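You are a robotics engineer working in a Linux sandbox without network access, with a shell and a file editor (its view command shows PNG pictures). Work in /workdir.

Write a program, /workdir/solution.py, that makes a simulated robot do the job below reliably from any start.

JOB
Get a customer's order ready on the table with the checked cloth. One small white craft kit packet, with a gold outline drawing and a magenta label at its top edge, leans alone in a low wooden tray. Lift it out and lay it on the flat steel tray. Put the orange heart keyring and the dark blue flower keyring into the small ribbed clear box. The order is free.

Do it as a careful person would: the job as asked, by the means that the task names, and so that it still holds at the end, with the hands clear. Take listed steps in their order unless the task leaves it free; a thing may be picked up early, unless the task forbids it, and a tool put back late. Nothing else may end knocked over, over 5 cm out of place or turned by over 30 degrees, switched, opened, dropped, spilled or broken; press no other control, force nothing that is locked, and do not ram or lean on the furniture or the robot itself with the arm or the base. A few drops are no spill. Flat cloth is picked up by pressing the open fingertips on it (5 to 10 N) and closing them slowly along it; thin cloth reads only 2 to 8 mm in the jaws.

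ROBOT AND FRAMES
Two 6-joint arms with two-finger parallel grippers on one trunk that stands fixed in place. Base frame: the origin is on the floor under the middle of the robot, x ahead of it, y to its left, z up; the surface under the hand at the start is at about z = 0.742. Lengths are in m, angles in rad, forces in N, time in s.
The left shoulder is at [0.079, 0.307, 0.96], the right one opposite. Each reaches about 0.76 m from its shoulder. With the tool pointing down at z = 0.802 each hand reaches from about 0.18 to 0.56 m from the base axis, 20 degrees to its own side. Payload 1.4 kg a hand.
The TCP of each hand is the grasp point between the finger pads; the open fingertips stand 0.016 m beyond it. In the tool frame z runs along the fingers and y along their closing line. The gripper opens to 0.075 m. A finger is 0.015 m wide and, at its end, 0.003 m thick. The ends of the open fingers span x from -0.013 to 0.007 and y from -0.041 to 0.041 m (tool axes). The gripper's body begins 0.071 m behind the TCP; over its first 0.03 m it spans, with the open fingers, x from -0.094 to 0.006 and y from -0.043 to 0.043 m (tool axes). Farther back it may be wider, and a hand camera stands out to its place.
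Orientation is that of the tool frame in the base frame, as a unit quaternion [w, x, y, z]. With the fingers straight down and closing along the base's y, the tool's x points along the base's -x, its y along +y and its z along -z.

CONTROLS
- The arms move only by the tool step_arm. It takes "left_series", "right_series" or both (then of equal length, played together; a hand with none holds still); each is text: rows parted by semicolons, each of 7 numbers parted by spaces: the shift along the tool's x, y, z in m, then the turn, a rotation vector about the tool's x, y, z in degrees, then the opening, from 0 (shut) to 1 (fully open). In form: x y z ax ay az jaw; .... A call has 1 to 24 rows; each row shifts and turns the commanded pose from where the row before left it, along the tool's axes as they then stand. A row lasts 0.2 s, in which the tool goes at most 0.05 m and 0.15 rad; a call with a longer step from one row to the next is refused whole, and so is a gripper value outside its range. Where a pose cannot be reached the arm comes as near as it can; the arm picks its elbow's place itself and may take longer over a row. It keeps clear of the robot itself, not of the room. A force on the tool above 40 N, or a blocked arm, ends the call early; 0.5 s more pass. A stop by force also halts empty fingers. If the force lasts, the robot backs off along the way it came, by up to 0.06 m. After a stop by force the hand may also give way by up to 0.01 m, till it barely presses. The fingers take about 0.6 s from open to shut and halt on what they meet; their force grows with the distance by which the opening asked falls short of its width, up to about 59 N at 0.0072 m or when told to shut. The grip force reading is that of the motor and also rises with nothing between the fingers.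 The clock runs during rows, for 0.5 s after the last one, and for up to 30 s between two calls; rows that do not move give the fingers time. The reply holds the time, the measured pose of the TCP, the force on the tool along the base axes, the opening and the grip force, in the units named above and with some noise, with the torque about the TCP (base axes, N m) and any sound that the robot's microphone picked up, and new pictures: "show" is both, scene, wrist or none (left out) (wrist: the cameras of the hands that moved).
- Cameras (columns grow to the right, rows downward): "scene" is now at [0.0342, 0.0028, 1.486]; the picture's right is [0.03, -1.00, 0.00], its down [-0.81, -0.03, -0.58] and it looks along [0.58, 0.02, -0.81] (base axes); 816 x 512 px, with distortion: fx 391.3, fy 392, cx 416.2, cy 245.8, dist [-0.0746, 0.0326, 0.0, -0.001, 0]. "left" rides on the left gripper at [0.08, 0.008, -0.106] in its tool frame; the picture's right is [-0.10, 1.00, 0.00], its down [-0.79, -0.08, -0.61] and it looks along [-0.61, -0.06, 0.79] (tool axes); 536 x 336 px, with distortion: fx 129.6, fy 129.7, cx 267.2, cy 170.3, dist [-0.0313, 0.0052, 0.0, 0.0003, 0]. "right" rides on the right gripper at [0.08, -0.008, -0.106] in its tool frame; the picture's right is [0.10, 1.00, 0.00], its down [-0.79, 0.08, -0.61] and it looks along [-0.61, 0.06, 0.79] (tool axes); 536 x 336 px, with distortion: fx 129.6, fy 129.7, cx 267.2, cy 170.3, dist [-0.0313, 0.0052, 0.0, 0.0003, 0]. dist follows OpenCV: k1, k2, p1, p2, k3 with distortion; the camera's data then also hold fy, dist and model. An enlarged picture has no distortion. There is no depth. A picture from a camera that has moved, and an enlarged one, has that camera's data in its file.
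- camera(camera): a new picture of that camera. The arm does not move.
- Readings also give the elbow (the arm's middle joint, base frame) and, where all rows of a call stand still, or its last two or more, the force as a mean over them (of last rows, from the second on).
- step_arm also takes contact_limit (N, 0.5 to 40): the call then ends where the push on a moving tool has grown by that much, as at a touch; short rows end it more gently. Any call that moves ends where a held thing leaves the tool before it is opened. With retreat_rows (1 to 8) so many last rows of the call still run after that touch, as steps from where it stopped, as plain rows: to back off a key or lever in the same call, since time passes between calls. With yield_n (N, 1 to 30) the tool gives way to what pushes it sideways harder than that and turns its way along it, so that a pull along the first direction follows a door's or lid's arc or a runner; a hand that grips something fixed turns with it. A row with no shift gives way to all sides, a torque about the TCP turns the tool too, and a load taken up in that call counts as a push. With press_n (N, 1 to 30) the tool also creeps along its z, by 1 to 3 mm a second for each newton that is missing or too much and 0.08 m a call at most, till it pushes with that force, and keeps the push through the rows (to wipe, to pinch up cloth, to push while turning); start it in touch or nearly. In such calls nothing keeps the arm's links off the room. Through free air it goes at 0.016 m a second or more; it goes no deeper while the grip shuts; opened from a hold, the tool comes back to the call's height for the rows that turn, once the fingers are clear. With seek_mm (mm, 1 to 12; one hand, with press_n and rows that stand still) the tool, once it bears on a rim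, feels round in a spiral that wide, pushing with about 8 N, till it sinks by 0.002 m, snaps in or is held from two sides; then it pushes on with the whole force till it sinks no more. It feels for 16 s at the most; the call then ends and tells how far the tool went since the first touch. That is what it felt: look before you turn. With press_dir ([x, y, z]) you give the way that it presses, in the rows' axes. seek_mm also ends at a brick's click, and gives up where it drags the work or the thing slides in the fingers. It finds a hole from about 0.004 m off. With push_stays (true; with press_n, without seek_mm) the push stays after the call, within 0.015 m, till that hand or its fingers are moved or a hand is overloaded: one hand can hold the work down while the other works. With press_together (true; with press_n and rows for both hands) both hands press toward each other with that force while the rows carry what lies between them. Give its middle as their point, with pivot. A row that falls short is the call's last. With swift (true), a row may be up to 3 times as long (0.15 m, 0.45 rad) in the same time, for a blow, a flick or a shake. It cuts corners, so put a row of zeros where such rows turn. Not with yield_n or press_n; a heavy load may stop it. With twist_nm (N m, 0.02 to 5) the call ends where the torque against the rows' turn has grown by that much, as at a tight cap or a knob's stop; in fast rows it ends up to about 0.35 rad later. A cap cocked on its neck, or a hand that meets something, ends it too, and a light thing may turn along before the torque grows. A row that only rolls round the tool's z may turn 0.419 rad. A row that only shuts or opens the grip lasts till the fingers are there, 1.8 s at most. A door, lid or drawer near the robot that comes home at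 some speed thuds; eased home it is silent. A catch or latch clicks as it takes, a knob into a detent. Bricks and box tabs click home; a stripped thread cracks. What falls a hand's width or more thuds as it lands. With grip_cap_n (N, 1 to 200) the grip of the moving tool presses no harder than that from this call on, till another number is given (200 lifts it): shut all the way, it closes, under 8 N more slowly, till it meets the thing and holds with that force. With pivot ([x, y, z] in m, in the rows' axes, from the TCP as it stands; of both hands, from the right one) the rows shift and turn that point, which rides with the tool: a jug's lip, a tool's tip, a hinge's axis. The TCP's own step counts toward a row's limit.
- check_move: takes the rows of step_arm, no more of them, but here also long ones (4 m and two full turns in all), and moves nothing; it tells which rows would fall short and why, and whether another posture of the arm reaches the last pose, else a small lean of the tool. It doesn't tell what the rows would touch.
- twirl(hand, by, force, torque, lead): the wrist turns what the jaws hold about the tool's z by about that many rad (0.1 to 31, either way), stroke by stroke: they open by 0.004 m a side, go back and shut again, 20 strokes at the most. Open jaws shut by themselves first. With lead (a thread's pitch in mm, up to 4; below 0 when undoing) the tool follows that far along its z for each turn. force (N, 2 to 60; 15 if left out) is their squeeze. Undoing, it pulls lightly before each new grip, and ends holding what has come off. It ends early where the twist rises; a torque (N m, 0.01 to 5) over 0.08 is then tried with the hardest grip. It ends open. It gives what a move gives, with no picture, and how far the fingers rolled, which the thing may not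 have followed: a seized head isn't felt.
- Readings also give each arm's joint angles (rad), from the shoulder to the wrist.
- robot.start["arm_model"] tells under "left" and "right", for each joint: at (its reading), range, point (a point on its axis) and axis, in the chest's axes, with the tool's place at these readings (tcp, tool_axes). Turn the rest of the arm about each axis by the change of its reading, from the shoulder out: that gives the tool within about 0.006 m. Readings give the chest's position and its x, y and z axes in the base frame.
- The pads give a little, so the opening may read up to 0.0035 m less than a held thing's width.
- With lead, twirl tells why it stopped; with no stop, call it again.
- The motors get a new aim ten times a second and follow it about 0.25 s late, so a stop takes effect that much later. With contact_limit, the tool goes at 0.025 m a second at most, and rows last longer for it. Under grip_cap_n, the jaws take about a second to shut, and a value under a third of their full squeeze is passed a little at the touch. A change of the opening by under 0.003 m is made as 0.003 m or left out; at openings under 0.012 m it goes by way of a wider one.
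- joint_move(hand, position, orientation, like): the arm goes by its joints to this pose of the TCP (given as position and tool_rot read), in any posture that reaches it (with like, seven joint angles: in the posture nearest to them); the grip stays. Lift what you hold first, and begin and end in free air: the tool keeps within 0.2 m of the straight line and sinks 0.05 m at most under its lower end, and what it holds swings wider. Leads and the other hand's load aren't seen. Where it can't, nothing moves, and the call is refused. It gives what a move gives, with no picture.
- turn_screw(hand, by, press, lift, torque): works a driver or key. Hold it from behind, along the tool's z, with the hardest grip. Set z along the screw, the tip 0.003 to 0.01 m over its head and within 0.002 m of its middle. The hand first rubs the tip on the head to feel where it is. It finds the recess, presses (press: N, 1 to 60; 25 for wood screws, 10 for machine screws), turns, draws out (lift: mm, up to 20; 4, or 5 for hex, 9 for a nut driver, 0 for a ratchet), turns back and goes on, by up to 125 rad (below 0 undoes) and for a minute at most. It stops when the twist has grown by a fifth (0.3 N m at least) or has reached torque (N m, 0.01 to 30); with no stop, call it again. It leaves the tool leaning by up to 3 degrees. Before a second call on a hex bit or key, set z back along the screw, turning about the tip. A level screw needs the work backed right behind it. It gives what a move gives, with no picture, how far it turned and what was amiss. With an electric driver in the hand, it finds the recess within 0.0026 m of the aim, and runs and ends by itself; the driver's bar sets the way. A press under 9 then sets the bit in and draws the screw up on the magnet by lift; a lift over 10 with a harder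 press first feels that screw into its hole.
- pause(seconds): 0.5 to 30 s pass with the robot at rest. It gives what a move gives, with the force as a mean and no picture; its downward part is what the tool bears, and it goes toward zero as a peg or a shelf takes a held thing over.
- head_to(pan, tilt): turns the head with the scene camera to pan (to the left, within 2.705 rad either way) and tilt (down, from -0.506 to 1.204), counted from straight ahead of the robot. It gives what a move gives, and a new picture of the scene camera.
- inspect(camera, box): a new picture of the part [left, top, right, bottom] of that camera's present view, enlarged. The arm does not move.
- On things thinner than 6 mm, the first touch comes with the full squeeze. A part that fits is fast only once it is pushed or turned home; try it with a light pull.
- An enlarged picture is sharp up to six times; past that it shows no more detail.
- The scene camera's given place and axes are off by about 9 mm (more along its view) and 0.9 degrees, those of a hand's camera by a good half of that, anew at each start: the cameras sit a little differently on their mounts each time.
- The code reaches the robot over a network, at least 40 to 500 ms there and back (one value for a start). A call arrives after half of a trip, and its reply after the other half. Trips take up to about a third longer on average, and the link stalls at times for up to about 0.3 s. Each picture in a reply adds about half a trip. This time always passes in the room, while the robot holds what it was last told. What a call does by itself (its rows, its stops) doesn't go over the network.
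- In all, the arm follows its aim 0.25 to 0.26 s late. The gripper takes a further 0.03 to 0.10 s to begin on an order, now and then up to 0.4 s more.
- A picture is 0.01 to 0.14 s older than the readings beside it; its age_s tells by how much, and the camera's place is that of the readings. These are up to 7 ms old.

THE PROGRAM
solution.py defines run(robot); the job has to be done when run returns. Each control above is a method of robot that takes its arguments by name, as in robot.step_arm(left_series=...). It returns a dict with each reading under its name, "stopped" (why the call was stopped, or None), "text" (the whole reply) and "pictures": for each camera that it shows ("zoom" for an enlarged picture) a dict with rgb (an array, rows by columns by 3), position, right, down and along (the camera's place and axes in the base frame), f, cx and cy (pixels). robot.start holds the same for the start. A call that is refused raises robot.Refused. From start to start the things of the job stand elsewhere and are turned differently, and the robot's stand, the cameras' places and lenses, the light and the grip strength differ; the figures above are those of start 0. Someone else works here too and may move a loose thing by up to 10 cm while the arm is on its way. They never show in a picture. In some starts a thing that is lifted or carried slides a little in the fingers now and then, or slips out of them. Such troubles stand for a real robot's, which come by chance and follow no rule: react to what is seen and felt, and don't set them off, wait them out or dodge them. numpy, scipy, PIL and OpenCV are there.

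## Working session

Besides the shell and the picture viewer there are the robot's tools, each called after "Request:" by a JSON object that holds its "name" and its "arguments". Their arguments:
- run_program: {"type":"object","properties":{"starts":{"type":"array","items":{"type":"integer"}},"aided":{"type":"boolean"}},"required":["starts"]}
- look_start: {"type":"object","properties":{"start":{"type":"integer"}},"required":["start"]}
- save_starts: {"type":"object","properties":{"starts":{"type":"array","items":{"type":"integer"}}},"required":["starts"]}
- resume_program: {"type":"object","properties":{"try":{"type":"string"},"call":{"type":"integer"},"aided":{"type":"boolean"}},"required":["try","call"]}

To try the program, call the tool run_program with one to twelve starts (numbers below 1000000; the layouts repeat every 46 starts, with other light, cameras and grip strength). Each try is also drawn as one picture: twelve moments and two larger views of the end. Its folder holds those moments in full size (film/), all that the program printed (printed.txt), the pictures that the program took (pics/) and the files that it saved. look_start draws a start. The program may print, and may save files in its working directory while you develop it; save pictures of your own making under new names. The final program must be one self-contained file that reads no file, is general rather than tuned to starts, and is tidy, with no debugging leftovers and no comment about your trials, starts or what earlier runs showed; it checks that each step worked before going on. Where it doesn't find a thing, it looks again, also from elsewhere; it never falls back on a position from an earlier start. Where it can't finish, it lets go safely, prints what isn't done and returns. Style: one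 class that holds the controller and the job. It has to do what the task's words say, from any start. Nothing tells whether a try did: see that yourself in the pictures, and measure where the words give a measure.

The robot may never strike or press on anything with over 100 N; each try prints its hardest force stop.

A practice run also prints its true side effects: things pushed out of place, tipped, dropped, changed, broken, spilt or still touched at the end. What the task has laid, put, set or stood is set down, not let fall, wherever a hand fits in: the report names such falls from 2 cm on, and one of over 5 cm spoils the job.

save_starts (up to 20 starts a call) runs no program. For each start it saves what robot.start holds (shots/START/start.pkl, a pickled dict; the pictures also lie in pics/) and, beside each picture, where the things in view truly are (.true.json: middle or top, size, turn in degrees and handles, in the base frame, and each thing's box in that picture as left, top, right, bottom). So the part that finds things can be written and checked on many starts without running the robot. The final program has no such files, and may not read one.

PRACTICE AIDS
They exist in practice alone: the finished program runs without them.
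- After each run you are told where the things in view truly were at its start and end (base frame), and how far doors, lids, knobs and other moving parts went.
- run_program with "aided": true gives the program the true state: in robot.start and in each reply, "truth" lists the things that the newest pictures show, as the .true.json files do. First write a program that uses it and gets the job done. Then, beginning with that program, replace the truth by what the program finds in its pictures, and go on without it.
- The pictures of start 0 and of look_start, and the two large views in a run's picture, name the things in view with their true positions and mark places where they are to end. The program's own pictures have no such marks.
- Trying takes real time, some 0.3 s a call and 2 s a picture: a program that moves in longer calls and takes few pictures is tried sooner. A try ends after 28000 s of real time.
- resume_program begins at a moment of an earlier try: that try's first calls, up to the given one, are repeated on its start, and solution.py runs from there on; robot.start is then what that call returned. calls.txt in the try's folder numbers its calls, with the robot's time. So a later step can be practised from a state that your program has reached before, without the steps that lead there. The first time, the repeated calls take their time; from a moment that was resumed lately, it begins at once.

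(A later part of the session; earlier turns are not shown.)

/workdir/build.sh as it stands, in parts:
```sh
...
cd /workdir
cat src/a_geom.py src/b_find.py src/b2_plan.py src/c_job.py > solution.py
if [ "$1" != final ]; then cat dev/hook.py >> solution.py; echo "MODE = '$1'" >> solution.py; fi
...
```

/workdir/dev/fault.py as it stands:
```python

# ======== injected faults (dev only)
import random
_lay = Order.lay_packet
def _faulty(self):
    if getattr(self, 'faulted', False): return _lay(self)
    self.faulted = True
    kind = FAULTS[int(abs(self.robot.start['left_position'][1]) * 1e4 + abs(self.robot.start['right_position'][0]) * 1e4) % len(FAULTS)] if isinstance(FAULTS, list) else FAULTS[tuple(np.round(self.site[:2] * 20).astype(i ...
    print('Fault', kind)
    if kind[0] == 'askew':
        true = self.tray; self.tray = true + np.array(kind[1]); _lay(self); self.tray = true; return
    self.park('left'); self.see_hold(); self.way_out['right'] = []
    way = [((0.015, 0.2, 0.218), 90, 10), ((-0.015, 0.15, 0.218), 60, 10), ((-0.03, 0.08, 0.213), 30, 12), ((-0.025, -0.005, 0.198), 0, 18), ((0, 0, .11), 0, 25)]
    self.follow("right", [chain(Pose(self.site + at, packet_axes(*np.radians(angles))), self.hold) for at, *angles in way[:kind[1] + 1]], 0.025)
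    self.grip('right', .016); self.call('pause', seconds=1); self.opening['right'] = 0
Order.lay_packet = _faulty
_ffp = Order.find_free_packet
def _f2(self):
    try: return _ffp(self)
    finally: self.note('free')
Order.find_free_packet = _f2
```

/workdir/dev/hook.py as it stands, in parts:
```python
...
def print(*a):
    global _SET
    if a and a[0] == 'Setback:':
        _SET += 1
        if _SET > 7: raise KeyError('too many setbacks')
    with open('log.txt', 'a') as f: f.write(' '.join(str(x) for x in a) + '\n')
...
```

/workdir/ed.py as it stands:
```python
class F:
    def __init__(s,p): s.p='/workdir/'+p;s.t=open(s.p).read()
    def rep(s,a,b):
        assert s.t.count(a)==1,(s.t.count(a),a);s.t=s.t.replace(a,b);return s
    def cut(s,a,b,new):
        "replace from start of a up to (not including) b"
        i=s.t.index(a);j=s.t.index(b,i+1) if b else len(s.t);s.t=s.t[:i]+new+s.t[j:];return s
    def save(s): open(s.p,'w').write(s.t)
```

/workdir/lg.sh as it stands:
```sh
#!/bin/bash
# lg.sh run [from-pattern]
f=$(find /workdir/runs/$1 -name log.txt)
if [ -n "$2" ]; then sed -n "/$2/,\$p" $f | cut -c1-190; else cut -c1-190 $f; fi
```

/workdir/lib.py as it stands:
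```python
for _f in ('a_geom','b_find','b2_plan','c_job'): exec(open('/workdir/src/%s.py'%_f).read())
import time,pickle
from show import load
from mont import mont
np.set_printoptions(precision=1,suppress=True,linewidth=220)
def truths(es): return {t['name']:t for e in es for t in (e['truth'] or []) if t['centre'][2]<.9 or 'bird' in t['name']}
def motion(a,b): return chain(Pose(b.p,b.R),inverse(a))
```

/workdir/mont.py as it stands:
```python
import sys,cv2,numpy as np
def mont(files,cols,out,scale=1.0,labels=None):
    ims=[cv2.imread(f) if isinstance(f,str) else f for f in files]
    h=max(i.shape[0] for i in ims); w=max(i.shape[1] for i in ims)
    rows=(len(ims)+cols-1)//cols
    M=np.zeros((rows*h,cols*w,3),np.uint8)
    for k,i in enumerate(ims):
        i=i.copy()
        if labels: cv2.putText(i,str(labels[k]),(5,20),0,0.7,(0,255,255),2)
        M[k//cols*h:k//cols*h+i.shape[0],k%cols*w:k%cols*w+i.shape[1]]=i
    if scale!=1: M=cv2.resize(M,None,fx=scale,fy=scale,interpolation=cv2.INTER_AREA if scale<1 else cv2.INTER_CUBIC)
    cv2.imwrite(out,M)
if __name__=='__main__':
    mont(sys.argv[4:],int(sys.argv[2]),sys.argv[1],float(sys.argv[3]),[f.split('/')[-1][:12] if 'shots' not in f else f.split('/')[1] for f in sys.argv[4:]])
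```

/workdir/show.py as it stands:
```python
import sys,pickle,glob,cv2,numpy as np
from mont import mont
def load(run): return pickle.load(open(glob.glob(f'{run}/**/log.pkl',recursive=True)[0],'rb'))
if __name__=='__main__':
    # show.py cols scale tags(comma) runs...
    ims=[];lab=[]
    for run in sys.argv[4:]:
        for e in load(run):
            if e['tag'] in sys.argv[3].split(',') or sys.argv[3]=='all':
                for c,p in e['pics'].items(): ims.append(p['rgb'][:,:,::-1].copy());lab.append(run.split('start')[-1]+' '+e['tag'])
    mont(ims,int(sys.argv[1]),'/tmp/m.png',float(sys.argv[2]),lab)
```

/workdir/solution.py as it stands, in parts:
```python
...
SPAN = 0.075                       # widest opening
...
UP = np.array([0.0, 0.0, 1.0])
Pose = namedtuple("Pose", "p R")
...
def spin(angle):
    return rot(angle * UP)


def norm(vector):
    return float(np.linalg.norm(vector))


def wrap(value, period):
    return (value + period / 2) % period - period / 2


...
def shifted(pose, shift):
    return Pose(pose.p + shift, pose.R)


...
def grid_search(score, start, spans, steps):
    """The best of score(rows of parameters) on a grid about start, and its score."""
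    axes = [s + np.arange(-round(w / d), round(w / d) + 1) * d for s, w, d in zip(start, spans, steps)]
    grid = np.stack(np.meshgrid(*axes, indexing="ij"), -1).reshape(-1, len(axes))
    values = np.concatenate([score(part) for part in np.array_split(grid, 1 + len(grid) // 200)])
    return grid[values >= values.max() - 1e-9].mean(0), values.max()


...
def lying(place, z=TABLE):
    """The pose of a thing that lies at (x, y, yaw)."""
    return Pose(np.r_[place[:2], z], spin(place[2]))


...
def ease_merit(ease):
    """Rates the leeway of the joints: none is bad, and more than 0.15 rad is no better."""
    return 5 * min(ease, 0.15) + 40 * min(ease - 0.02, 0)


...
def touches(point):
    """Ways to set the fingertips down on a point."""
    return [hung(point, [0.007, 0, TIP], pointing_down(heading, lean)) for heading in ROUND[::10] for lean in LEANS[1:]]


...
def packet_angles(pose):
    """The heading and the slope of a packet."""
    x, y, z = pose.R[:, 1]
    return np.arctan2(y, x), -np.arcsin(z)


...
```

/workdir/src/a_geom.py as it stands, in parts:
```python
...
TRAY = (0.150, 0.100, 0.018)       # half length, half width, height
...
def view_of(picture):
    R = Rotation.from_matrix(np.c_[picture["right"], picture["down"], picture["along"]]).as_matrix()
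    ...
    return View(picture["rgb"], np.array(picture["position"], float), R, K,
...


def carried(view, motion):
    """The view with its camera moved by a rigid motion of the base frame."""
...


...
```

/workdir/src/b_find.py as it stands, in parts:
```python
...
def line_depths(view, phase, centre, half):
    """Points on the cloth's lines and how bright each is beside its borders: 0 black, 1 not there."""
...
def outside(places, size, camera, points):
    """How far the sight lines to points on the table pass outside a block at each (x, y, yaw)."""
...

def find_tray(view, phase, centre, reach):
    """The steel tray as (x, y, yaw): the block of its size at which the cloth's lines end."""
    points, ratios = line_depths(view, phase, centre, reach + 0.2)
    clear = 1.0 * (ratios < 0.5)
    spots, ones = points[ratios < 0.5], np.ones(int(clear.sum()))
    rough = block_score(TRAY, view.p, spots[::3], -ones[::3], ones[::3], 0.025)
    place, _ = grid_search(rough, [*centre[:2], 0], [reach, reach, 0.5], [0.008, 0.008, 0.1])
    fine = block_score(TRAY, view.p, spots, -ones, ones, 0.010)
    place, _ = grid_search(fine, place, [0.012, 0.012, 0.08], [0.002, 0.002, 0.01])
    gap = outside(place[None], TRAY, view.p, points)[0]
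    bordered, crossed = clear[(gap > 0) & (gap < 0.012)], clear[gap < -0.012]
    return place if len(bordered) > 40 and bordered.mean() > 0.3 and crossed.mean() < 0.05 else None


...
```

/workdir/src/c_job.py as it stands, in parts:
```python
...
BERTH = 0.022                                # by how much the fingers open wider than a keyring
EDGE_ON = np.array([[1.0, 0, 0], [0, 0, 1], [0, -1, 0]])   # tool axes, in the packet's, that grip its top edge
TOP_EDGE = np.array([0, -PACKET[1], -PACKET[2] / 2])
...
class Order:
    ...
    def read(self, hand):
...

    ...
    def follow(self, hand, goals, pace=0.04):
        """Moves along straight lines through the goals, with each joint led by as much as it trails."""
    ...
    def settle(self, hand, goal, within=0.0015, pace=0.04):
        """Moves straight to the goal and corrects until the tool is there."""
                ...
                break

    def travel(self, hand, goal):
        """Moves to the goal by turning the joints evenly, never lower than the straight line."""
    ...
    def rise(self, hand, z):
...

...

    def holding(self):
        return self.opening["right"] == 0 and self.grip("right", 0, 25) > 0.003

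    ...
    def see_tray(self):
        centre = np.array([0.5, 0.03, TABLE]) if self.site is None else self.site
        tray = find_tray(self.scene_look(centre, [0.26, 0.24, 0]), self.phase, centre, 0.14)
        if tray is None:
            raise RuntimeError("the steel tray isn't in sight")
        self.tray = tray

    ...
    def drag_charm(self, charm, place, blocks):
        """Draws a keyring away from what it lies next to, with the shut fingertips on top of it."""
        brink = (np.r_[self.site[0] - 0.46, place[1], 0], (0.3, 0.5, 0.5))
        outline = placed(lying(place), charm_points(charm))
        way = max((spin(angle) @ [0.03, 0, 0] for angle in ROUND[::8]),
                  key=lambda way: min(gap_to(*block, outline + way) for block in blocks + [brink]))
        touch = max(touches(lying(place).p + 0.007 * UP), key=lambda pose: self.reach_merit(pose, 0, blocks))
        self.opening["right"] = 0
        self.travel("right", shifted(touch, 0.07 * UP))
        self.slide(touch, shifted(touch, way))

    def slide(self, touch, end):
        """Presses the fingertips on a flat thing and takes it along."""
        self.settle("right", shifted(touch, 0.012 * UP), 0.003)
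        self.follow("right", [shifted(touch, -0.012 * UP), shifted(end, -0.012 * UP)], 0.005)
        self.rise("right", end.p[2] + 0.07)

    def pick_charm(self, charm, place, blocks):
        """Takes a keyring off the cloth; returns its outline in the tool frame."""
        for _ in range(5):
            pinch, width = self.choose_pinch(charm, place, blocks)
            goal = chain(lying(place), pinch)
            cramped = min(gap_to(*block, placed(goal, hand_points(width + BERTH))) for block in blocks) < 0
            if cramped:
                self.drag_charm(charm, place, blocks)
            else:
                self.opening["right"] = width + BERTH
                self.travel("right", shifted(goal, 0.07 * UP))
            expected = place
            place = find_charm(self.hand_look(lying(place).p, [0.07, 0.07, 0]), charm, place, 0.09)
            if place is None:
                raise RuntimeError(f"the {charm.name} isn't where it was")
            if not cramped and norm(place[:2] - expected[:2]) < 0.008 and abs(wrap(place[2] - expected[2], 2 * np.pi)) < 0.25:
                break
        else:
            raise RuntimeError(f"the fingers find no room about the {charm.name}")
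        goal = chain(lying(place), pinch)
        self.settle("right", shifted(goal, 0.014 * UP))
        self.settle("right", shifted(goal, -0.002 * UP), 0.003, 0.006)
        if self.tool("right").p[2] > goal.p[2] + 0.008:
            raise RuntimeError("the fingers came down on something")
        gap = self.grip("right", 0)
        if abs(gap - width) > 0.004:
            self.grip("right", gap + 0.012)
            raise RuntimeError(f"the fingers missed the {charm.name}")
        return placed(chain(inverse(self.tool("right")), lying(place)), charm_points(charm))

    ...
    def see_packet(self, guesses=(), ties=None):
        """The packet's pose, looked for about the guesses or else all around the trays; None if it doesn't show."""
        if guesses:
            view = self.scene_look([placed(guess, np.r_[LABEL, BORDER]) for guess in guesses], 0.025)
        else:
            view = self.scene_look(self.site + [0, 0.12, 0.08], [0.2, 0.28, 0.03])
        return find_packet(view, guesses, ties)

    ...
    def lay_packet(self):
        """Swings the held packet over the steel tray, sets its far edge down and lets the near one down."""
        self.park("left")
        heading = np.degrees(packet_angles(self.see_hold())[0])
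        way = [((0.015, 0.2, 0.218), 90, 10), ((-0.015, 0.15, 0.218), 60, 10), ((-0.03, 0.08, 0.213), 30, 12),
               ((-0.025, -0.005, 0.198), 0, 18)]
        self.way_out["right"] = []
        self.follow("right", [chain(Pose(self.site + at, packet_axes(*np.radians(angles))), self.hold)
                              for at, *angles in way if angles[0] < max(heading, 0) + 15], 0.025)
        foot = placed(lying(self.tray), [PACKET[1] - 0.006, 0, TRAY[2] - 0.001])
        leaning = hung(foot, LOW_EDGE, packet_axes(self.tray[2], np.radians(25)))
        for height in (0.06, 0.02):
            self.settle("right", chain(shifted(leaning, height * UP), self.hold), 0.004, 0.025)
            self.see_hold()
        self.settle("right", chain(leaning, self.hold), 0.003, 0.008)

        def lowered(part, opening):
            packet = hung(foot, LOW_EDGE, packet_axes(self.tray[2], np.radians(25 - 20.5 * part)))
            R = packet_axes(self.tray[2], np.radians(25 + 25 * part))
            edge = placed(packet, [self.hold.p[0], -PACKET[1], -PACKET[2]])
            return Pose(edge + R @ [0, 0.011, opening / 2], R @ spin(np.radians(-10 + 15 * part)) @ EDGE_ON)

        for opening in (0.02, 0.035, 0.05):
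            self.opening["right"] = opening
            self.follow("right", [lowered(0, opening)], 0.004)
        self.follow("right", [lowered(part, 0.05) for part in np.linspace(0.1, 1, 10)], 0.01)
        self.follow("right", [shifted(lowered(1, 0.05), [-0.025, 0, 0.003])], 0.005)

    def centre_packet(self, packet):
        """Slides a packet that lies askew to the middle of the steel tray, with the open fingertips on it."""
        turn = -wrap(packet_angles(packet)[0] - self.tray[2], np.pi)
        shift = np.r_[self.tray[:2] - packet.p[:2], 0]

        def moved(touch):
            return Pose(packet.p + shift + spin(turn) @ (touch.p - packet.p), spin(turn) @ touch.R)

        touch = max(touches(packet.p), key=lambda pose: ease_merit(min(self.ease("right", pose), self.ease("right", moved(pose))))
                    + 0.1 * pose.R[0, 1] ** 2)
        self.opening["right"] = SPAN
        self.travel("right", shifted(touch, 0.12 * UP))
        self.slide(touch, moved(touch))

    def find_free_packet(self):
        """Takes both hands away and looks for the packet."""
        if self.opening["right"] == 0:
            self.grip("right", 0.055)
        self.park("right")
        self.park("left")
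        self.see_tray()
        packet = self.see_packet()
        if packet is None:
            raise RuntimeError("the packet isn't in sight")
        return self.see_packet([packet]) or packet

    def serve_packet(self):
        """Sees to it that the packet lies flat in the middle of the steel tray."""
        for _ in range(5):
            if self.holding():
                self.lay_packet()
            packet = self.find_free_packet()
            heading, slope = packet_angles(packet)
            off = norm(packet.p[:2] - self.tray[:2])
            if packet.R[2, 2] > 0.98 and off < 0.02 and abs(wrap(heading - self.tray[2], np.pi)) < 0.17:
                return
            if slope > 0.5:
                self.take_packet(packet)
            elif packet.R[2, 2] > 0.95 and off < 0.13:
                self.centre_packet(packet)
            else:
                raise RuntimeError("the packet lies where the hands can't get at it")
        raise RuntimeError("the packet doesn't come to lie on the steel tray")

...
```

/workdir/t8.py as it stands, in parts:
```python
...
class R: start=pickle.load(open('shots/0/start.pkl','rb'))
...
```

```bash
cd /workdir; for r in runs/017_*; do echo $r; grep -hE "Fault|NOTE|Setback|Not done|Error|find_tray" $r/log.txt | cut -c1-110 | uniq | head -16; done
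```

```text
runs/017_start0
   find_tray [506.   -2.   -0.6]
   find_tray [508.  -2.   0.]
   NOTE free [529. 217. 827.] 180.0 37
Fault ('drop', 2)
   find_tray [506.   -2.   -0.6]
   NOTE free [460. 273. 833.] 149.0 21
Setback: the packet lies where the hands can't get at it
   find_tray [504.  -0.   0.]
   NOTE free [460. 273. 833.] 149.0 21
Setback: the packet lies where the hands can't get at it
   find_tray [506.   -2.   -0.6]
   NOTE free [460. 273. 833.] 149.0 21
Setback: the packet lies where the hands can't get at it
   find_tray [504.  -0.   0.]
   NOTE free [460. 273. 833.] 149.0 21
Setback: the packet lies where the hands can't get at it
runs/017_start11
   find_tray [538.  106.   -0.6]
   find_tray [540. 106.   0.]
   NOTE free [580. 317. 827.] 180.0 37
Fault ('askew', (0, -0.08, 0))
   find_tray [538.  106.    0.6]
   NOTE free [565.  21. 762.] 90.0 5
   find_tray [538.  106.    0.6]
   NOTE free [569.  47. 760.] 90.0 4
   find_tray [538.  106.    0.6]
   NOTE free [568.  59. 760.] 90.0 4
   find_tray [538.  106.    0.6]
   NOTE free [568.  67. 759.] 90.0 4
Setback: the packet doesn't come to lie on the steel tray
   find_tray [538.  106.    0.6]
   NOTE free [568.  72. 759.] 90.0 4
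   find_tray [538.  106.    0.6]
runs/017_start12
   find_tray [560.   -2.    0.6]
   find_tray [560.  -2.   0.]
   NOTE free [579. 217. 827.] 180.0 37
Fault ('askew', (0, -0.05, 0.3))
   find_tray [558.   -2.   -0.6]
   NOTE free [561. -56. 762.] 108.0 5
   find_tray [558.   -2.   -0.6]
   NOTE free [568. -46. 762.] 107.0 5
   find_tray [558.   -2.   -0.6]
   NOTE free [565. -43. 761.] 106.0 5
   find_tray [558.   -2.   -0.6]
   NOTE free [566. -41. 761.] 105.0 5
Setback: the packet doesn't come to lie on the steel tray
   find_tray [560.  22.   0.]
   NOTE free [565. -39. 761.] 104.0 5
   find_tray [558.  22.   0.]
runs/017_start13
   find_tray [462.  -0.   0.]
   find_tray [464.  -0.   0.]
   NOTE free [479. 217. 827.] 180.0 37
Fault ('drop', 0)
   find_tray [468.  -0.   0.]
   NOTE free [475. 217. 827.] -180.0 37
   find_tray [468.   2.   0.]
   NOTE free [459. -10. 764.] 90.0 0
   find_tray [464.   2.   0.]
   NOTE free [459. -10. 764.] 90.0 0
   NOTE end [459. -10. 764.] 90.0 0
runs/017_start15
   find_tray [496.  98.   0.]
   find_tray [498.  98.   0.]
   NOTE free [530. 317. 827.] 180.0 37
Fault ('drop', 4)
   find_tray [496.  98.   0.]
   NOTE free [554.  19. 796.] 123.0 19
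Setback: the packet isn't in sight
   find_tray [496.  98.   0.]
   NOTE free [554.  19. 796.] 123.0 19
Setback: the packet isn't in sight
   find_tray [496.  98.   0.]
   NOTE free [554.  19. 796.] 123.0 19
Setback: the packet isn't in sight
   find_tray [496.  98.   0.]
   NOTE free [554.  19. 796.] 123.0 19
Setback: the packet lies where the hands can't get at it
runs/017_start2
   find_tray [548.  46.   0.]
   find_tray [550.  46.   0.]
   NOTE free [580. 267. 827.] 180.0 37
Fault ('askew', (-0.04, -0.025, -0.25))
   find_tray [550.  46.   0.]
   NOTE free [510.  18. 764.] 75.0 0
   find_tray [550.  46.   0.]
   NOTE free [536.  34. 764.] 80.0 0
   find_tray [550.  46.   0.]
   NOTE free [544.  38. 764.] 82.0 0
   find_tray [550.  46.   0.]
   NOTE free [544.  38. 764.] 82.0 0
   NOTE end [544.  38. 764.] 82.0 0
runs/017_start27
   find_tray [450.  38.   0.]
   find_tray [448.  38.   0.]
   NOTE free [480. 267. 827.] 180.0 37
Fault ('drop', 1)
   find_tray [448.  38.   0.]
   NOTE free [475. 266. 827.] 180.0 37
   find_tray [448.  38.   0.]
   NOTE free [452.  43. 764.] 90.0 0
   find_tray [448.  38.   0.]
   NOTE free [452.  43. 764.] 90.0 0
   NOTE end [452.  43. 764.] 90.0 0
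runs/017_start5
   find_tray [518.  50.   0.]
   find_tray [514.  50.   0.]
   NOTE free [530. 267. 827.] 180.0 37
Fault ('drop', 3)
   find_tray None
   NOTE free [424.  31. 764.] 84.0 0
Setback: the steel tray isn't in sight
   find_tray None
   NOTE free [424.  31. 764.] 84.0 0
Setback: the steel tray isn't in sight
   find_tray None
   NOTE free [424.  31. 764.] 84.0 0
Setback: the steel tray isn't in sight
   find_tray None
   NOTE free [424.  31. 764.] 84.0 0
Setback: the steel tray isn't in sight
```

```bash
cd /workdir
cat dev/res.py; for s in 0 5 11 12; do ./lg.sh 017_start$s | grep -A40 Fault | grep -B6 -m1 "NOTE free" | cut -c1-120; done; ./lg.sh 017_start11 | grep -A8 -m1 centre_packet | cut -c1-120;  sed -n 1,3p runs/017_start11/calls.txt | cut -c1-200; grep -c . runs/017_start11/calls.txt
```

```text
import numpy as np
from scipy.spatial.transform import Rotation
def run(robot):
    f=open('log.txt','w');r=robot.start
    w,x,y,z=r['left_tool_rot'];R=Rotation.from_quat([x,y,z,w]).as_matrix()
    def note(tag,r):
        t=[t for t in robot.camera(camera='scene')['truth'] if 'small batik' in t['name']]
        t=t[0] if t else dict(centre=[0,0,0],tilt=0)
        c=1e3*np.array(t['centre']);a=np.radians(t['tilt'])
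        print(tag,'c',c.round(),t['tilt'],'top',np.round([c[1]-127.5*np.cos(a),c[2]+127.5*np.sin(a)]),'R',np.round(1e3*np.array(r['right_position'])),r['right_opening'],r['right_finger_force'],'L',np.round(1e3*np.array(r['left_position'])),(r['stopped'] or '')[:60],file=f,flush=True)
    note('before',r)
    note('grip',robot.step_arm(right_series='0 0 0 0 0 0 0',grip_cap_n=CAP))
    for k in range(N):
        d=R.T@np.array(STEP)
        note(k,robot.step_arm(left_series=';'.join(['%.4f %.4f %.4f 0 0 0 0'%tuple(d)]*ROWS)))
53 95s grip<find_free_packet<serve_packet r [377.4  11.1 977.6] F [ 0. -2. -2.] open 54.6 0N  
54 100s follow<travel<park r [ 356.2 -487.4  981.9] F [-4.  2. -2.] open 54.6 0N  
55 103s follow<travel<park r [ 198.8 -519.1  984.1] F [0. 0. 0.] open 54.6 0N  
   find_tray [506.   -2.   -0.6]
   find_packet [462.  269.6 837.6] [54.7 18. ] [71. 94.]
   find_packet [462.4 269.9 836.6] [54.6 18. ] [75. 95.]
   NOTE free [460. 273. 833.] 149.0 21
49 93s follow<serve_packet<attempt r [380.7  37.8 973.3] F [ -1. -10.  -1.] open 5.6 20N  
50 94s grip<serve_packet<attempt r [381.8  39.4 974.4] F [1. 1. 1.] open 15.6 0N  
52 97s grip<find_free_packet<serve_packet r [382.   37.  975.2] F [-0. -0. -0.] open 54.6 0N  
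53 102s follow<travel<park r [ 283.6 -510.4  979.6] F [ 7. -3.  3.] open 54.6 0N  
54 104s follow<travel<park r [ 200.6 -518.2  980.8] F [ 2. -3.  0.] open 54.6 0N  
   find_tray None
   NOTE free [424.  31. 764.] 84.0 0
64 120s follow<rise<park r [405.6  14.6 870.1] F [-1. -4. -2.] open 50.4 0N  
65 126s follow<travel<park r [ 384.  -429.7  943.5] F [-3.  2. -3.] open 50.4 0N  
66 130s follow<travel<park r [ 198.  -519.1  979.9] F [ 4. -5.  2.] open 50.4 0N  
   find_tray [538.  106.    0.6]
   find_packet [548.1  25.4 768.3] [0.1 1.2] [42. 94.]
   find_packet [548.2  25.5 768. ] [-0.3  1.2] [100. 100.]
   NOTE free [565.  21. 762.] 90.0 5
63 136s follow<rise<park r [440.  -94.2 871.5] F [ 4.  2. -2.] open 49.6 0N  
64 142s follow<travel<park r [ 326.3 -477.1  949.4] F [ 1. -1. -1.] open 49.6 0N  
65 145s follow<travel<park r [ 199.2 -518.2  981.3] F [-0.  2. -3.] open 49.6 0N  
   find_tray [558.   -2.   -0.6]
   find_packet [566.  -58.6 767.3] [17.   1.9] [69. 95.]
   find_packet [567.6 -58.8 764.9] [17.   1.7] [ 88. 100.]
   NOTE free [561. -56. 762.] 108.0 5
71 139s follow<travel<centre_packet r [ 566.9 -110.8  920.2] F [-3. -1.  0.] open 74.9 0N  
72 141s follow<travel<centre_packet r [542.6  33.2 908.8] F [-2. -1.  0.] open 74.9 0N  
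73 142s follow<settle<slide r [542.6  35.5 801.1] F [-1. -1.  3.] open 74.9 0N  
74 143s follow<settle<slide r [543.8  29.7 796.5] F [-10.  -7.   2.] open 74.9 0N  
75 144s follow<settle<slide r [543.1  31.9 797.7] F [-4. -2.  1.] open 74.9 0N  
   settled [-1.  -0.4 -1.6] [-0.2  0.2  0.2] q [34. 55. 73. 11. 93.  6.]
76 149s follow<slide<centre_packet r [537.8 100.8 780. ] F [-7. -7.  2.] open 74.9 0N  
77 150s follow<rise<slide r [536.  103.2 857.6] F [ 6.  4. -1.] open 74.9 0N  
78 151s follow<rise<park r [536.1 103.2 870.9] F [-3. -2. -2.] open 74.9 0N  
1 4.3 s step_arm
2 5.8 s head_to
3 6.3 s inspect
171
```

```bash
cd /workdir; python3 - <<'E'
from lib import *
ims=[];lab=[]
for s in (0,5,15):
    e=[e for e in load(f'runs/017_start{s}') if e['tag']=='see_packet']
    e=[x for x in e if x['n']>55][0] if s!=5 else [e for e in load(f'runs/017_start{s}') if e['tag']=='see_tray'][-1]
    im=e['pics']['zoom']['rgb'][:,:,::-1].copy(); ims.append(cv2.resize(im,(420,int(420*im.shape[0]/im.shape[1]))));lab.append(str(s))
mont(ims,3,'/tmp/m.png',1,lab)
E
```

```text
(no output)
```

View /tmp/m.png

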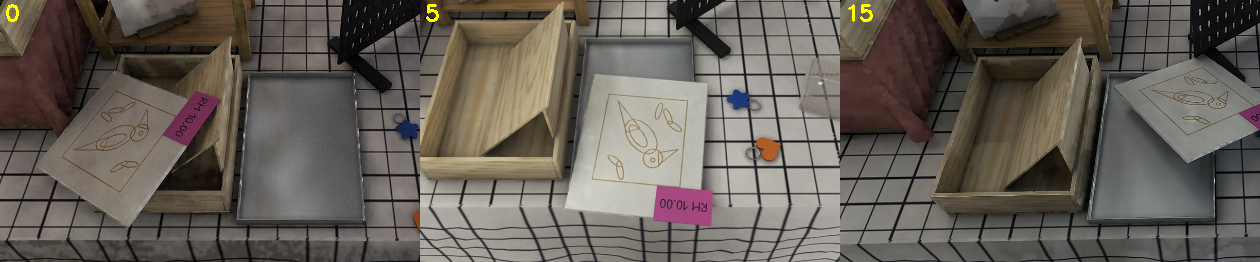

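```bash
cd /workdir; python3 - <<'E'
from ed import F
f=F('src/b_find.py')
f.rep('''def find_tray(view, phase, centre, reach):
    """The steel tray as (x, y, yaw): the block of its size at which the cloth's lines end."""
''','''def find_tray(view, phase, centre, reach, known=None):
    """The steel tray as (x, y, yaw): the block of its size at which the cloth's lines end.

    A known place is kept if it fits nearly as well, since the packet may hide some of the tray's sides.
    """
''').rep('''    place, _ = grid_search(fine, place, [0.012, 0.012, 0.08], [0.002, 0.002, 0.01])
''','''    place, best = grid_search(fine, place, [0.012, 0.012, 0.08], [0.002, 0.002, 0.01])
    if known is not None and fine(known[None])[0] > 0.6 * best:
        return known
''').save()
f=F('src/c_job.py')
f.rep("self.phase, centre, 0.14)","self.phase, centre, 0.14, self.tray)")
f.cut("    def slide(self, touch, end):","    def pick_charm(","")
f.rep('''        self.slide(touch, shifted(touch, way))''','''        self.slide("right", touch, shifted(touch, way))''')
f.rep('''    def holding(self):''','''    def slide(self, hand, touch, end):
        """Presses the fingertips on a flat thing and takes it along."""
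        self.settle(hand, shifted(touch, 0.012 * UP), 0.003)
        self.follow(hand, [shifted(touch, -PRESS * UP), shifted(end, -PRESS * UP)], 0.005)
        self.rise(hand, end.p[2] + 0.07)

    def holding(self):''')
f.rep('''EDGE_ON =''','''PRESS = 0.024                                # how far under a surface the soft arm aims, to press with about 10 N
EDGE_ON =''')
f.rep("self.site + [0, 0.12, 0.08], [0.2, 0.28, 0.03]","self.site + [0, 0.07, 0.06], [0.22, 0.33, 0.05]")
f.rep('''        for opening in (0.02, 0.035, 0.05):''','''        self.way_out["right"] = [lowered(1, 0.05), shifted(lowered(1, 0.05), [-0.025, 0, 0.003])]
        for opening in (0.02, 0.035, 0.05):''')
f.rep('''        self.follow("right", [shifted(lowered(1, 0.05), [-0.025, 0, 0.003])], 0.005)
''','''        self.follow("right", self.way_out["right"][1:], 0.005)
        self.way_out["right"] = []
''')
f.cut("    def centre_packet(self, packet):","    def find_free_packet(",'''    def slide_packet(self, hand, packet, place):
        """Slides a packet that lies askew to the place (x, y, heading), with the open fingertips on it."""
        turn = spin(wrap(place[2] - packet_angles(packet)[0], np.pi))

        def moved(touch):
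            return Pose(lying(place, packet.p[2]).p + turn @ (touch.p - packet.p), turn @ touch.R)

        def merit(touch):
            ease = min(self.ease(hand, touch), self.ease(hand, moved(touch)))
            return ease_merit(ease) - 3 * abs(touch.R[:, 1] @ packet.R[:, 2]) - 0.3 * touch.R[0, 0] - touch.R[2, 2]

        touch = max(touches(packet.p), key=merit)
        self.opening[hand] = SPAN
        self.travel(hand, shifted(touch, 0.12 * UP))
        self.slide(hand, touch, moved(touch))

''')
f.cut("            elif packet.R[2, 2] > 0.95","            else:\n                raise RuntimeError(\"the packet lies where",'''            elif packet.R[2, 2] > 0.9 and off < 0.13:
                self.slide_packet("right", packet, self.tray)
            elif packet.R[2, 2] > 0.8 and norm(packet.p[:2] - leaning[:2]) < 0.13:
                self.slide_packet("left", packet, leaning)
''')
f.rep('''            if slope > 0.5:
''','''            if slope > 0.5 and abs(heading - leaning[2]) < 0.25:
''')
f.rep('''        for _ in range(5):
            if self.holding():''','''        leaning = np.r_[self.site[:2] + LEANING, np.pi / 2]
        for _ in range(5):
            if self.holding():''')
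f.rep('''BERTH =''','''LEANING = np.array([0.02, 0.21])             # where the packet comes to lean in the wooden tray, likewise
BERTH =''')
f.save()
E
./build.sh p; cat dev/fault.py >> solution.py; cat >> solution.py <<'E'
FAULTS = {(9,0):('drop',2),(9,1):('drop',1),(10,0):('drop',2),(10,1):('drop',3),(10,2):('drop',4),(11,0):('askew',(0,-.05,.3)),(11,1):('drop',2),(11,2):('askew',(0,-.08,0))}
E
python3 -c "import solution"
```

```text
(no output)
```

Request:
{"name": "run_program", "arguments": {"starts": [0,5,12,2,11], "aided": true}}

```text
start 0: the program ran to its end; ended at 876 s after 459 calls; force stops 0; side effects: none; picture: runs/018_start0/film.png
truly, at the start (base frame, m): bird small batik kit middle [0.529, 0.217, 0.827], turned 180.0 degrees; bun tray middle [0.5, 0.0, 0.751], turned 180.0 degrees; heart keyring middle [0.361, -0.199, 0.745], turned -116.0 degrees; ribbed clear box middle [0.405, -0.338, 0.767], turned -125.0 degrees; flower keyring middle [0.538, -0.186, 0.745], turned -65.0 degrees; wooden small kit tray middle [0.51, 0.22, 0.82], turned 180.0 degrees; heart keyring middle [0.688, -0.136, 0.949], turned -141.0 degrees; wooden big kit tray middle [0.685, 0.515, 1.03], turned 180.0 degrees; star keyring middle [0.689, -0.138, 1.169], turned -141.0 degrees; fish large batik kit middle [0.685, 0.477, 1.106], turned 180.0 degrees; butterfly large batik kit middle [0.685, 0.486, 1.104], turned 180.0 degrees; flower large batik kit middle [0.685, 0.469, 1.111], turned 180.0 degrees; turtle large batik kit middle [0.685, 0.46, 1.119], turned 180.0 degrees; star keyring middle [0.735, -0.194, 0.949], turned -141.0 degrees; pegboard stand middle [0.756, -0.205, 1.06], turned 129.0 degrees
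truly, at the end (base frame, m): bird small batik kit middle [0.514, 0.259, 0.812], turned 95.0 degrees; bun tray middle [0.503, -0.019, 0.751], turned -176.0 degrees; heart keyring middle [0.361, -0.199, 0.745], turned -116.0 degrees; ribbed clear box middle [0.405, -0.338, 0.767], turned -125.0 degrees; flower keyring middle [0.538, -0.186, 0.745], turned -65.0 degrees; wooden small kit tray middle [0.546, 0.193, 0.82], turned -175.0 degrees; framed drawing middle [0.751, 0.274, 0.93], turned 118.0 degrees; bamboo shelf middle [0.776, 0.245, 0.985], turned -180.0 degrees; wooden big kit tray middle [0.685, 0.515, 1.03], turned 180.0 degrees; turtle large batik kit middle [0.685, 0.46, 1.119], turned 180.0 degrees; flower large batik kit middle [0.685, 0.469, 1.111], turned 180.0 degrees; fish large batik kit middle [0.685, 0.477, 1.106], turned 180.0 degrees; butterfly large batik kit middle [0.685, 0.486, 1.104], turned 180.0 degrees; heart keyring middle [0.688, -0.136, 0.949], turned -141.0 degrees; mini easel middle [0.768, 0.315, 1.221], turned -90.0 degrees; craft kit box middle [0.905, 0.25, 0.774], turned 100.0 degrees

start 5: the program ran to its end; ended at 138 s after 74 calls; force stops 0; side effects: small batik kit was dropped, not set down; picture: runs/018_start5/film.png
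truly, at the start (base frame, m): bird small batik kit middle [0.53, 0.267, 0.827], turned 180.0 degrees; bun tray middle [0.5, 0.05, 0.751], turned 180.0 degrees; heart keyring middle [0.421, -0.158, 0.745], turned 19.0 degrees; ribbed clear box middle [0.525, -0.281, 0.767], turned 161.0 degrees; flower keyring middle [0.514, -0.136, 0.745], turned 157.0 degrees; wooden small kit tray middle [0.51, 0.27, 0.82], turned 180.0 degrees; heart keyring middle [0.688, -0.086, 0.949], turned -141.0 degrees; wooden big kit tray middle [0.685, 0.565, 1.03], turned 180.0 degrees; flower large batik kit middle [0.685, 0.519, 1.111], turned 180.0 degrees; fish large batik kit middle [0.685, 0.527, 1.106], turned 180.0 degrees; butterfly large batik kit middle [0.685, 0.536, 1.104], turned 180.0 degrees; turtle large batik kit middle [0.685, 0.51, 1.119], turned 180.0 degrees; star keyring middle [0.735, -0.144, 0.949], turned -141.0 degrees
truly, at the end (base frame, m): bird small batik kit middle [0.512, 0.053, 0.761], turned 90.0 degrees; bun tray middle [0.5, 0.05, 0.751], turned 180.0 degrees; heart keyring middle [0.421, -0.158, 0.745], turned 19.0 degrees; ribbed clear box middle [0.525, -0.281, 0.767], turned 161.0 degrees; flower keyring middle [0.514, -0.136, 0.745], turned 157.0 degrees; wooden small kit tray middle [0.51, 0.27, 0.82], turned 180.0 degrees; wooden big kit tray middle [0.685, 0.565, 1.03], turned 180.0 degrees; butterfly large batik kit middle [0.685, 0.536, 1.104], turned 180.0 degrees; fish large batik kit middle [0.685, 0.527, 1.106], turned 180.0 degrees; flower large batik kit middle [0.685, 0.519, 1.111], turned 180.0 degrees; turtle large batik kit middle [0.685, 0.51, 1.119], turned 180.0 degrees

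start 12: the program ran to its end; ended at 604 s after 265 calls; force stops 0; side effects: none; picture: runs/018_start12/film.png
truly, at the start (base frame, m): bird small batik kit middle [0.579, 0.217, 0.827], turned 180.0 degrees; bun tray middle [0.55, 0.0, 0.751], turned 180.0 degrees; heart keyring middle [0.442, -0.222, 0.745], turned -88.0 degrees; ribbed clear box middle [0.547, -0.33, 0.767], turned 177.0 degrees; flower keyring middle [0.54, -0.188, 0.745], turned -75.0 degrees; wooden small kit tray middle [0.56, 0.22, 0.82], turned 180.0 degrees; wooden big kit tray middle [0.735, 0.515, 1.03], turned 180.0 degrees; heart keyring middle [0.738, -0.136, 0.949], turned -141.0 degrees
truly, at the end (base frame, m): bird small batik kit middle [0.568, 0.002, 0.761], turned 90.0 degrees; bun tray middle [0.55, 0.001, 0.751], turned 180.0 degrees; heart keyring middle [0.442, -0.222, 0.745], turned -88.0 degrees; ribbed clear box middle [0.547, -0.33, 0.767], turned 177.0 degrees; flower keyring middle [0.54, -0.188, 0.745], turned -75.0 degrees; wooden small kit tray middle [0.56, 0.228, 0.82], turned -179.0 degrees

start 2: the program ran to its end; ended at 134 s after 94 calls; force stops 0; side effects: none; picture: runs/018_start2/film.png
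truly, at the start (base frame, m): bird small batik kit middle [0.58, 0.267, 0.827], turned 180.0 degrees; bun tray middle [0.55, 0.05, 0.751], turned 180.0 degrees; heart keyring middle [0.446, -0.171, 0.745], turned 135.0 degrees; ribbed clear box middle [0.535, -0.279, 0.767], turned -120.0 degrees; flower keyring middle [0.56, -0.12, 0.745], turned 73.0 degrees; wooden small kit tray middle [0.56, 0.27, 0.82], turned 180.0 degrees
truly, at the end (base frame, m): bird small batik kit middle [0.529, 0.256, 0.845], turned 114.0 degrees; bun tray middle [0.55, 0.05, 0.751], turned 180.0 degrees; heart keyring middle [0.446, -0.171, 0.745], turned 135.0 degrees; ribbed clear box middle [0.535, -0.279, 0.767], turned -120.0 degrees; flower keyring middle [0.56, -0.12, 0.745], turned 73.0 degrees; wooden small kit tray middle [0.56, 0.269, 0.82], turned 180.0 degrees

start 11: the program ran to its end; ended at 251 s after 125 calls; force stops 0; side effects: none; picture: runs/018_start11/film.png
truly, at the start (base frame, m): bird small batik kit middle [0.58, 0.317, 0.827], turned 180.0 degrees; bun tray middle [0.55, 0.1, 0.751], turned 180.0 degrees; heart keyring middle [0.456, -0.133, 0.745], turned 37.0 degrees; ribbed clear box middle [0.54, -0.243, 0.767], turned -96.0 degrees; flower keyring middle [0.545, -0.06, 0.745], turned -130.0 degrees; wooden small kit tray middle [0.56, 0.32, 0.82], turned 180.0 degrees
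truly, at the end (base frame, m): bird small batik kit middle [0.569, 0.082, 0.759], turned 90.0 degrees; bun tray middle [0.552, 0.1, 0.751], turned -180.0 degrees; heart keyring middle [0.456, -0.133, 0.745], turned 37.0 degrees; ribbed clear box middle [0.54, -0.243, 0.767], turned -96.0 degrees; flower keyring middle [0.545, -0.06, 0.745], turned -130.0 degrees; wooden small kit tray middle [0.56, 0.32, 0.82], turned 180.0 degrees
```

```bash
cd /workdir; for r in runs/018_*; do echo $r; grep -hE "Fault|NOTE|Setback|Not done|Error|find_tray" $r/log.txt | sed -n '/Fault/,$p' | awk '!(/find_tray/ && s[$0]++)' | cut -c1-110 | uniq | head -12; done
```

```text
runs/018_start0
Fault ('drop', 2)
   find_tray [508.  -2.   0.]
   NOTE free [441. 294. 812.] 87.0 0
   NOTE free [457. 288. 812.] 90.0 0
   find_tray [504. -22.   0.]
   NOTE free [486. 265. 812.] 98.0 0
   NOTE free [490. 264. 812.] 97.0 0
Setback: the packet doesn't come to lie on the steel tray
   NOTE free [491. 264. 812.] 97.0 0
   NOTE free [494. 264. 812.] 97.0 0
   NOTE free [496. 263. 812.] 97.0 0
   NOTE free [495. 263. 812.] 97.0 0
runs/018_start11
Fault ('askew', (0, -0.08, 0))
   find_tray [542. 108.   0.]
   NOTE free [556.  20. 762.] 90.0 5
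   NOTE free [563.  28. 761.] 90.0 5
   NOTE free [569.  60. 760.] 90.0 4
   NOTE free [569.  76. 759.] 91.0 4
Setback: the packet doesn't come to lie on the steel tray
   NOTE free [569.  82. 759.] 90.0 4
   NOTE end [569.  82. 759.] 90.0 4
runs/018_start12
Fault ('askew', (0, -0.05, 0.3))
   find_tray [560.   -2.    0.6]
   NOTE free [563. -57. 762.] 108.0 5
   NOTE free [572. -41. 762.] 105.0 5
   NOTE free [574. -32. 763.] 100.0 5
   find_tray [558.  22.   0.]
   NOTE free [574. -24. 763.] 96.0 4
Setback: the packet doesn't come to lie on the steel tray
   NOTE free [576.  -4. 764.] 93.0 0
   NOTE free [574.   4. 764.] 90.0 0
   NOTE free [579.   5. 764.] 90.0 0
   NOTE free [580.   6. 764.] 90.0 0
runs/018_start2
Fault ('drop', 2)
   find_tray [552.  46.   0.]
   NOTE free [529. 256. 845.] 114.0 36
Setback: the left hand can't reach that far
   NOTE free [529. 256. 845.] 114.0 36
Setback: the left hand can't reach that far
   NOTE free [529. 256. 845.] 114.0 36
Setback: the left hand can't reach that far
   NOTE free [529. 256. 845.] 114.0 36
Setback: the left hand can't reach that far
   NOTE free [529. 256. 845.] 114.0 36
Setback: the left hand can't reach that far
runs/018_start5
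Fault ('drop', 3)
   find_tray [516.   48.   -0.6]
   NOTE free [398.   5. 764.] 82.0 0
   NOTE free [512.  53. 761.] 90.0 2
   NOTE end [512.  53. 761.] 90.0 2
```

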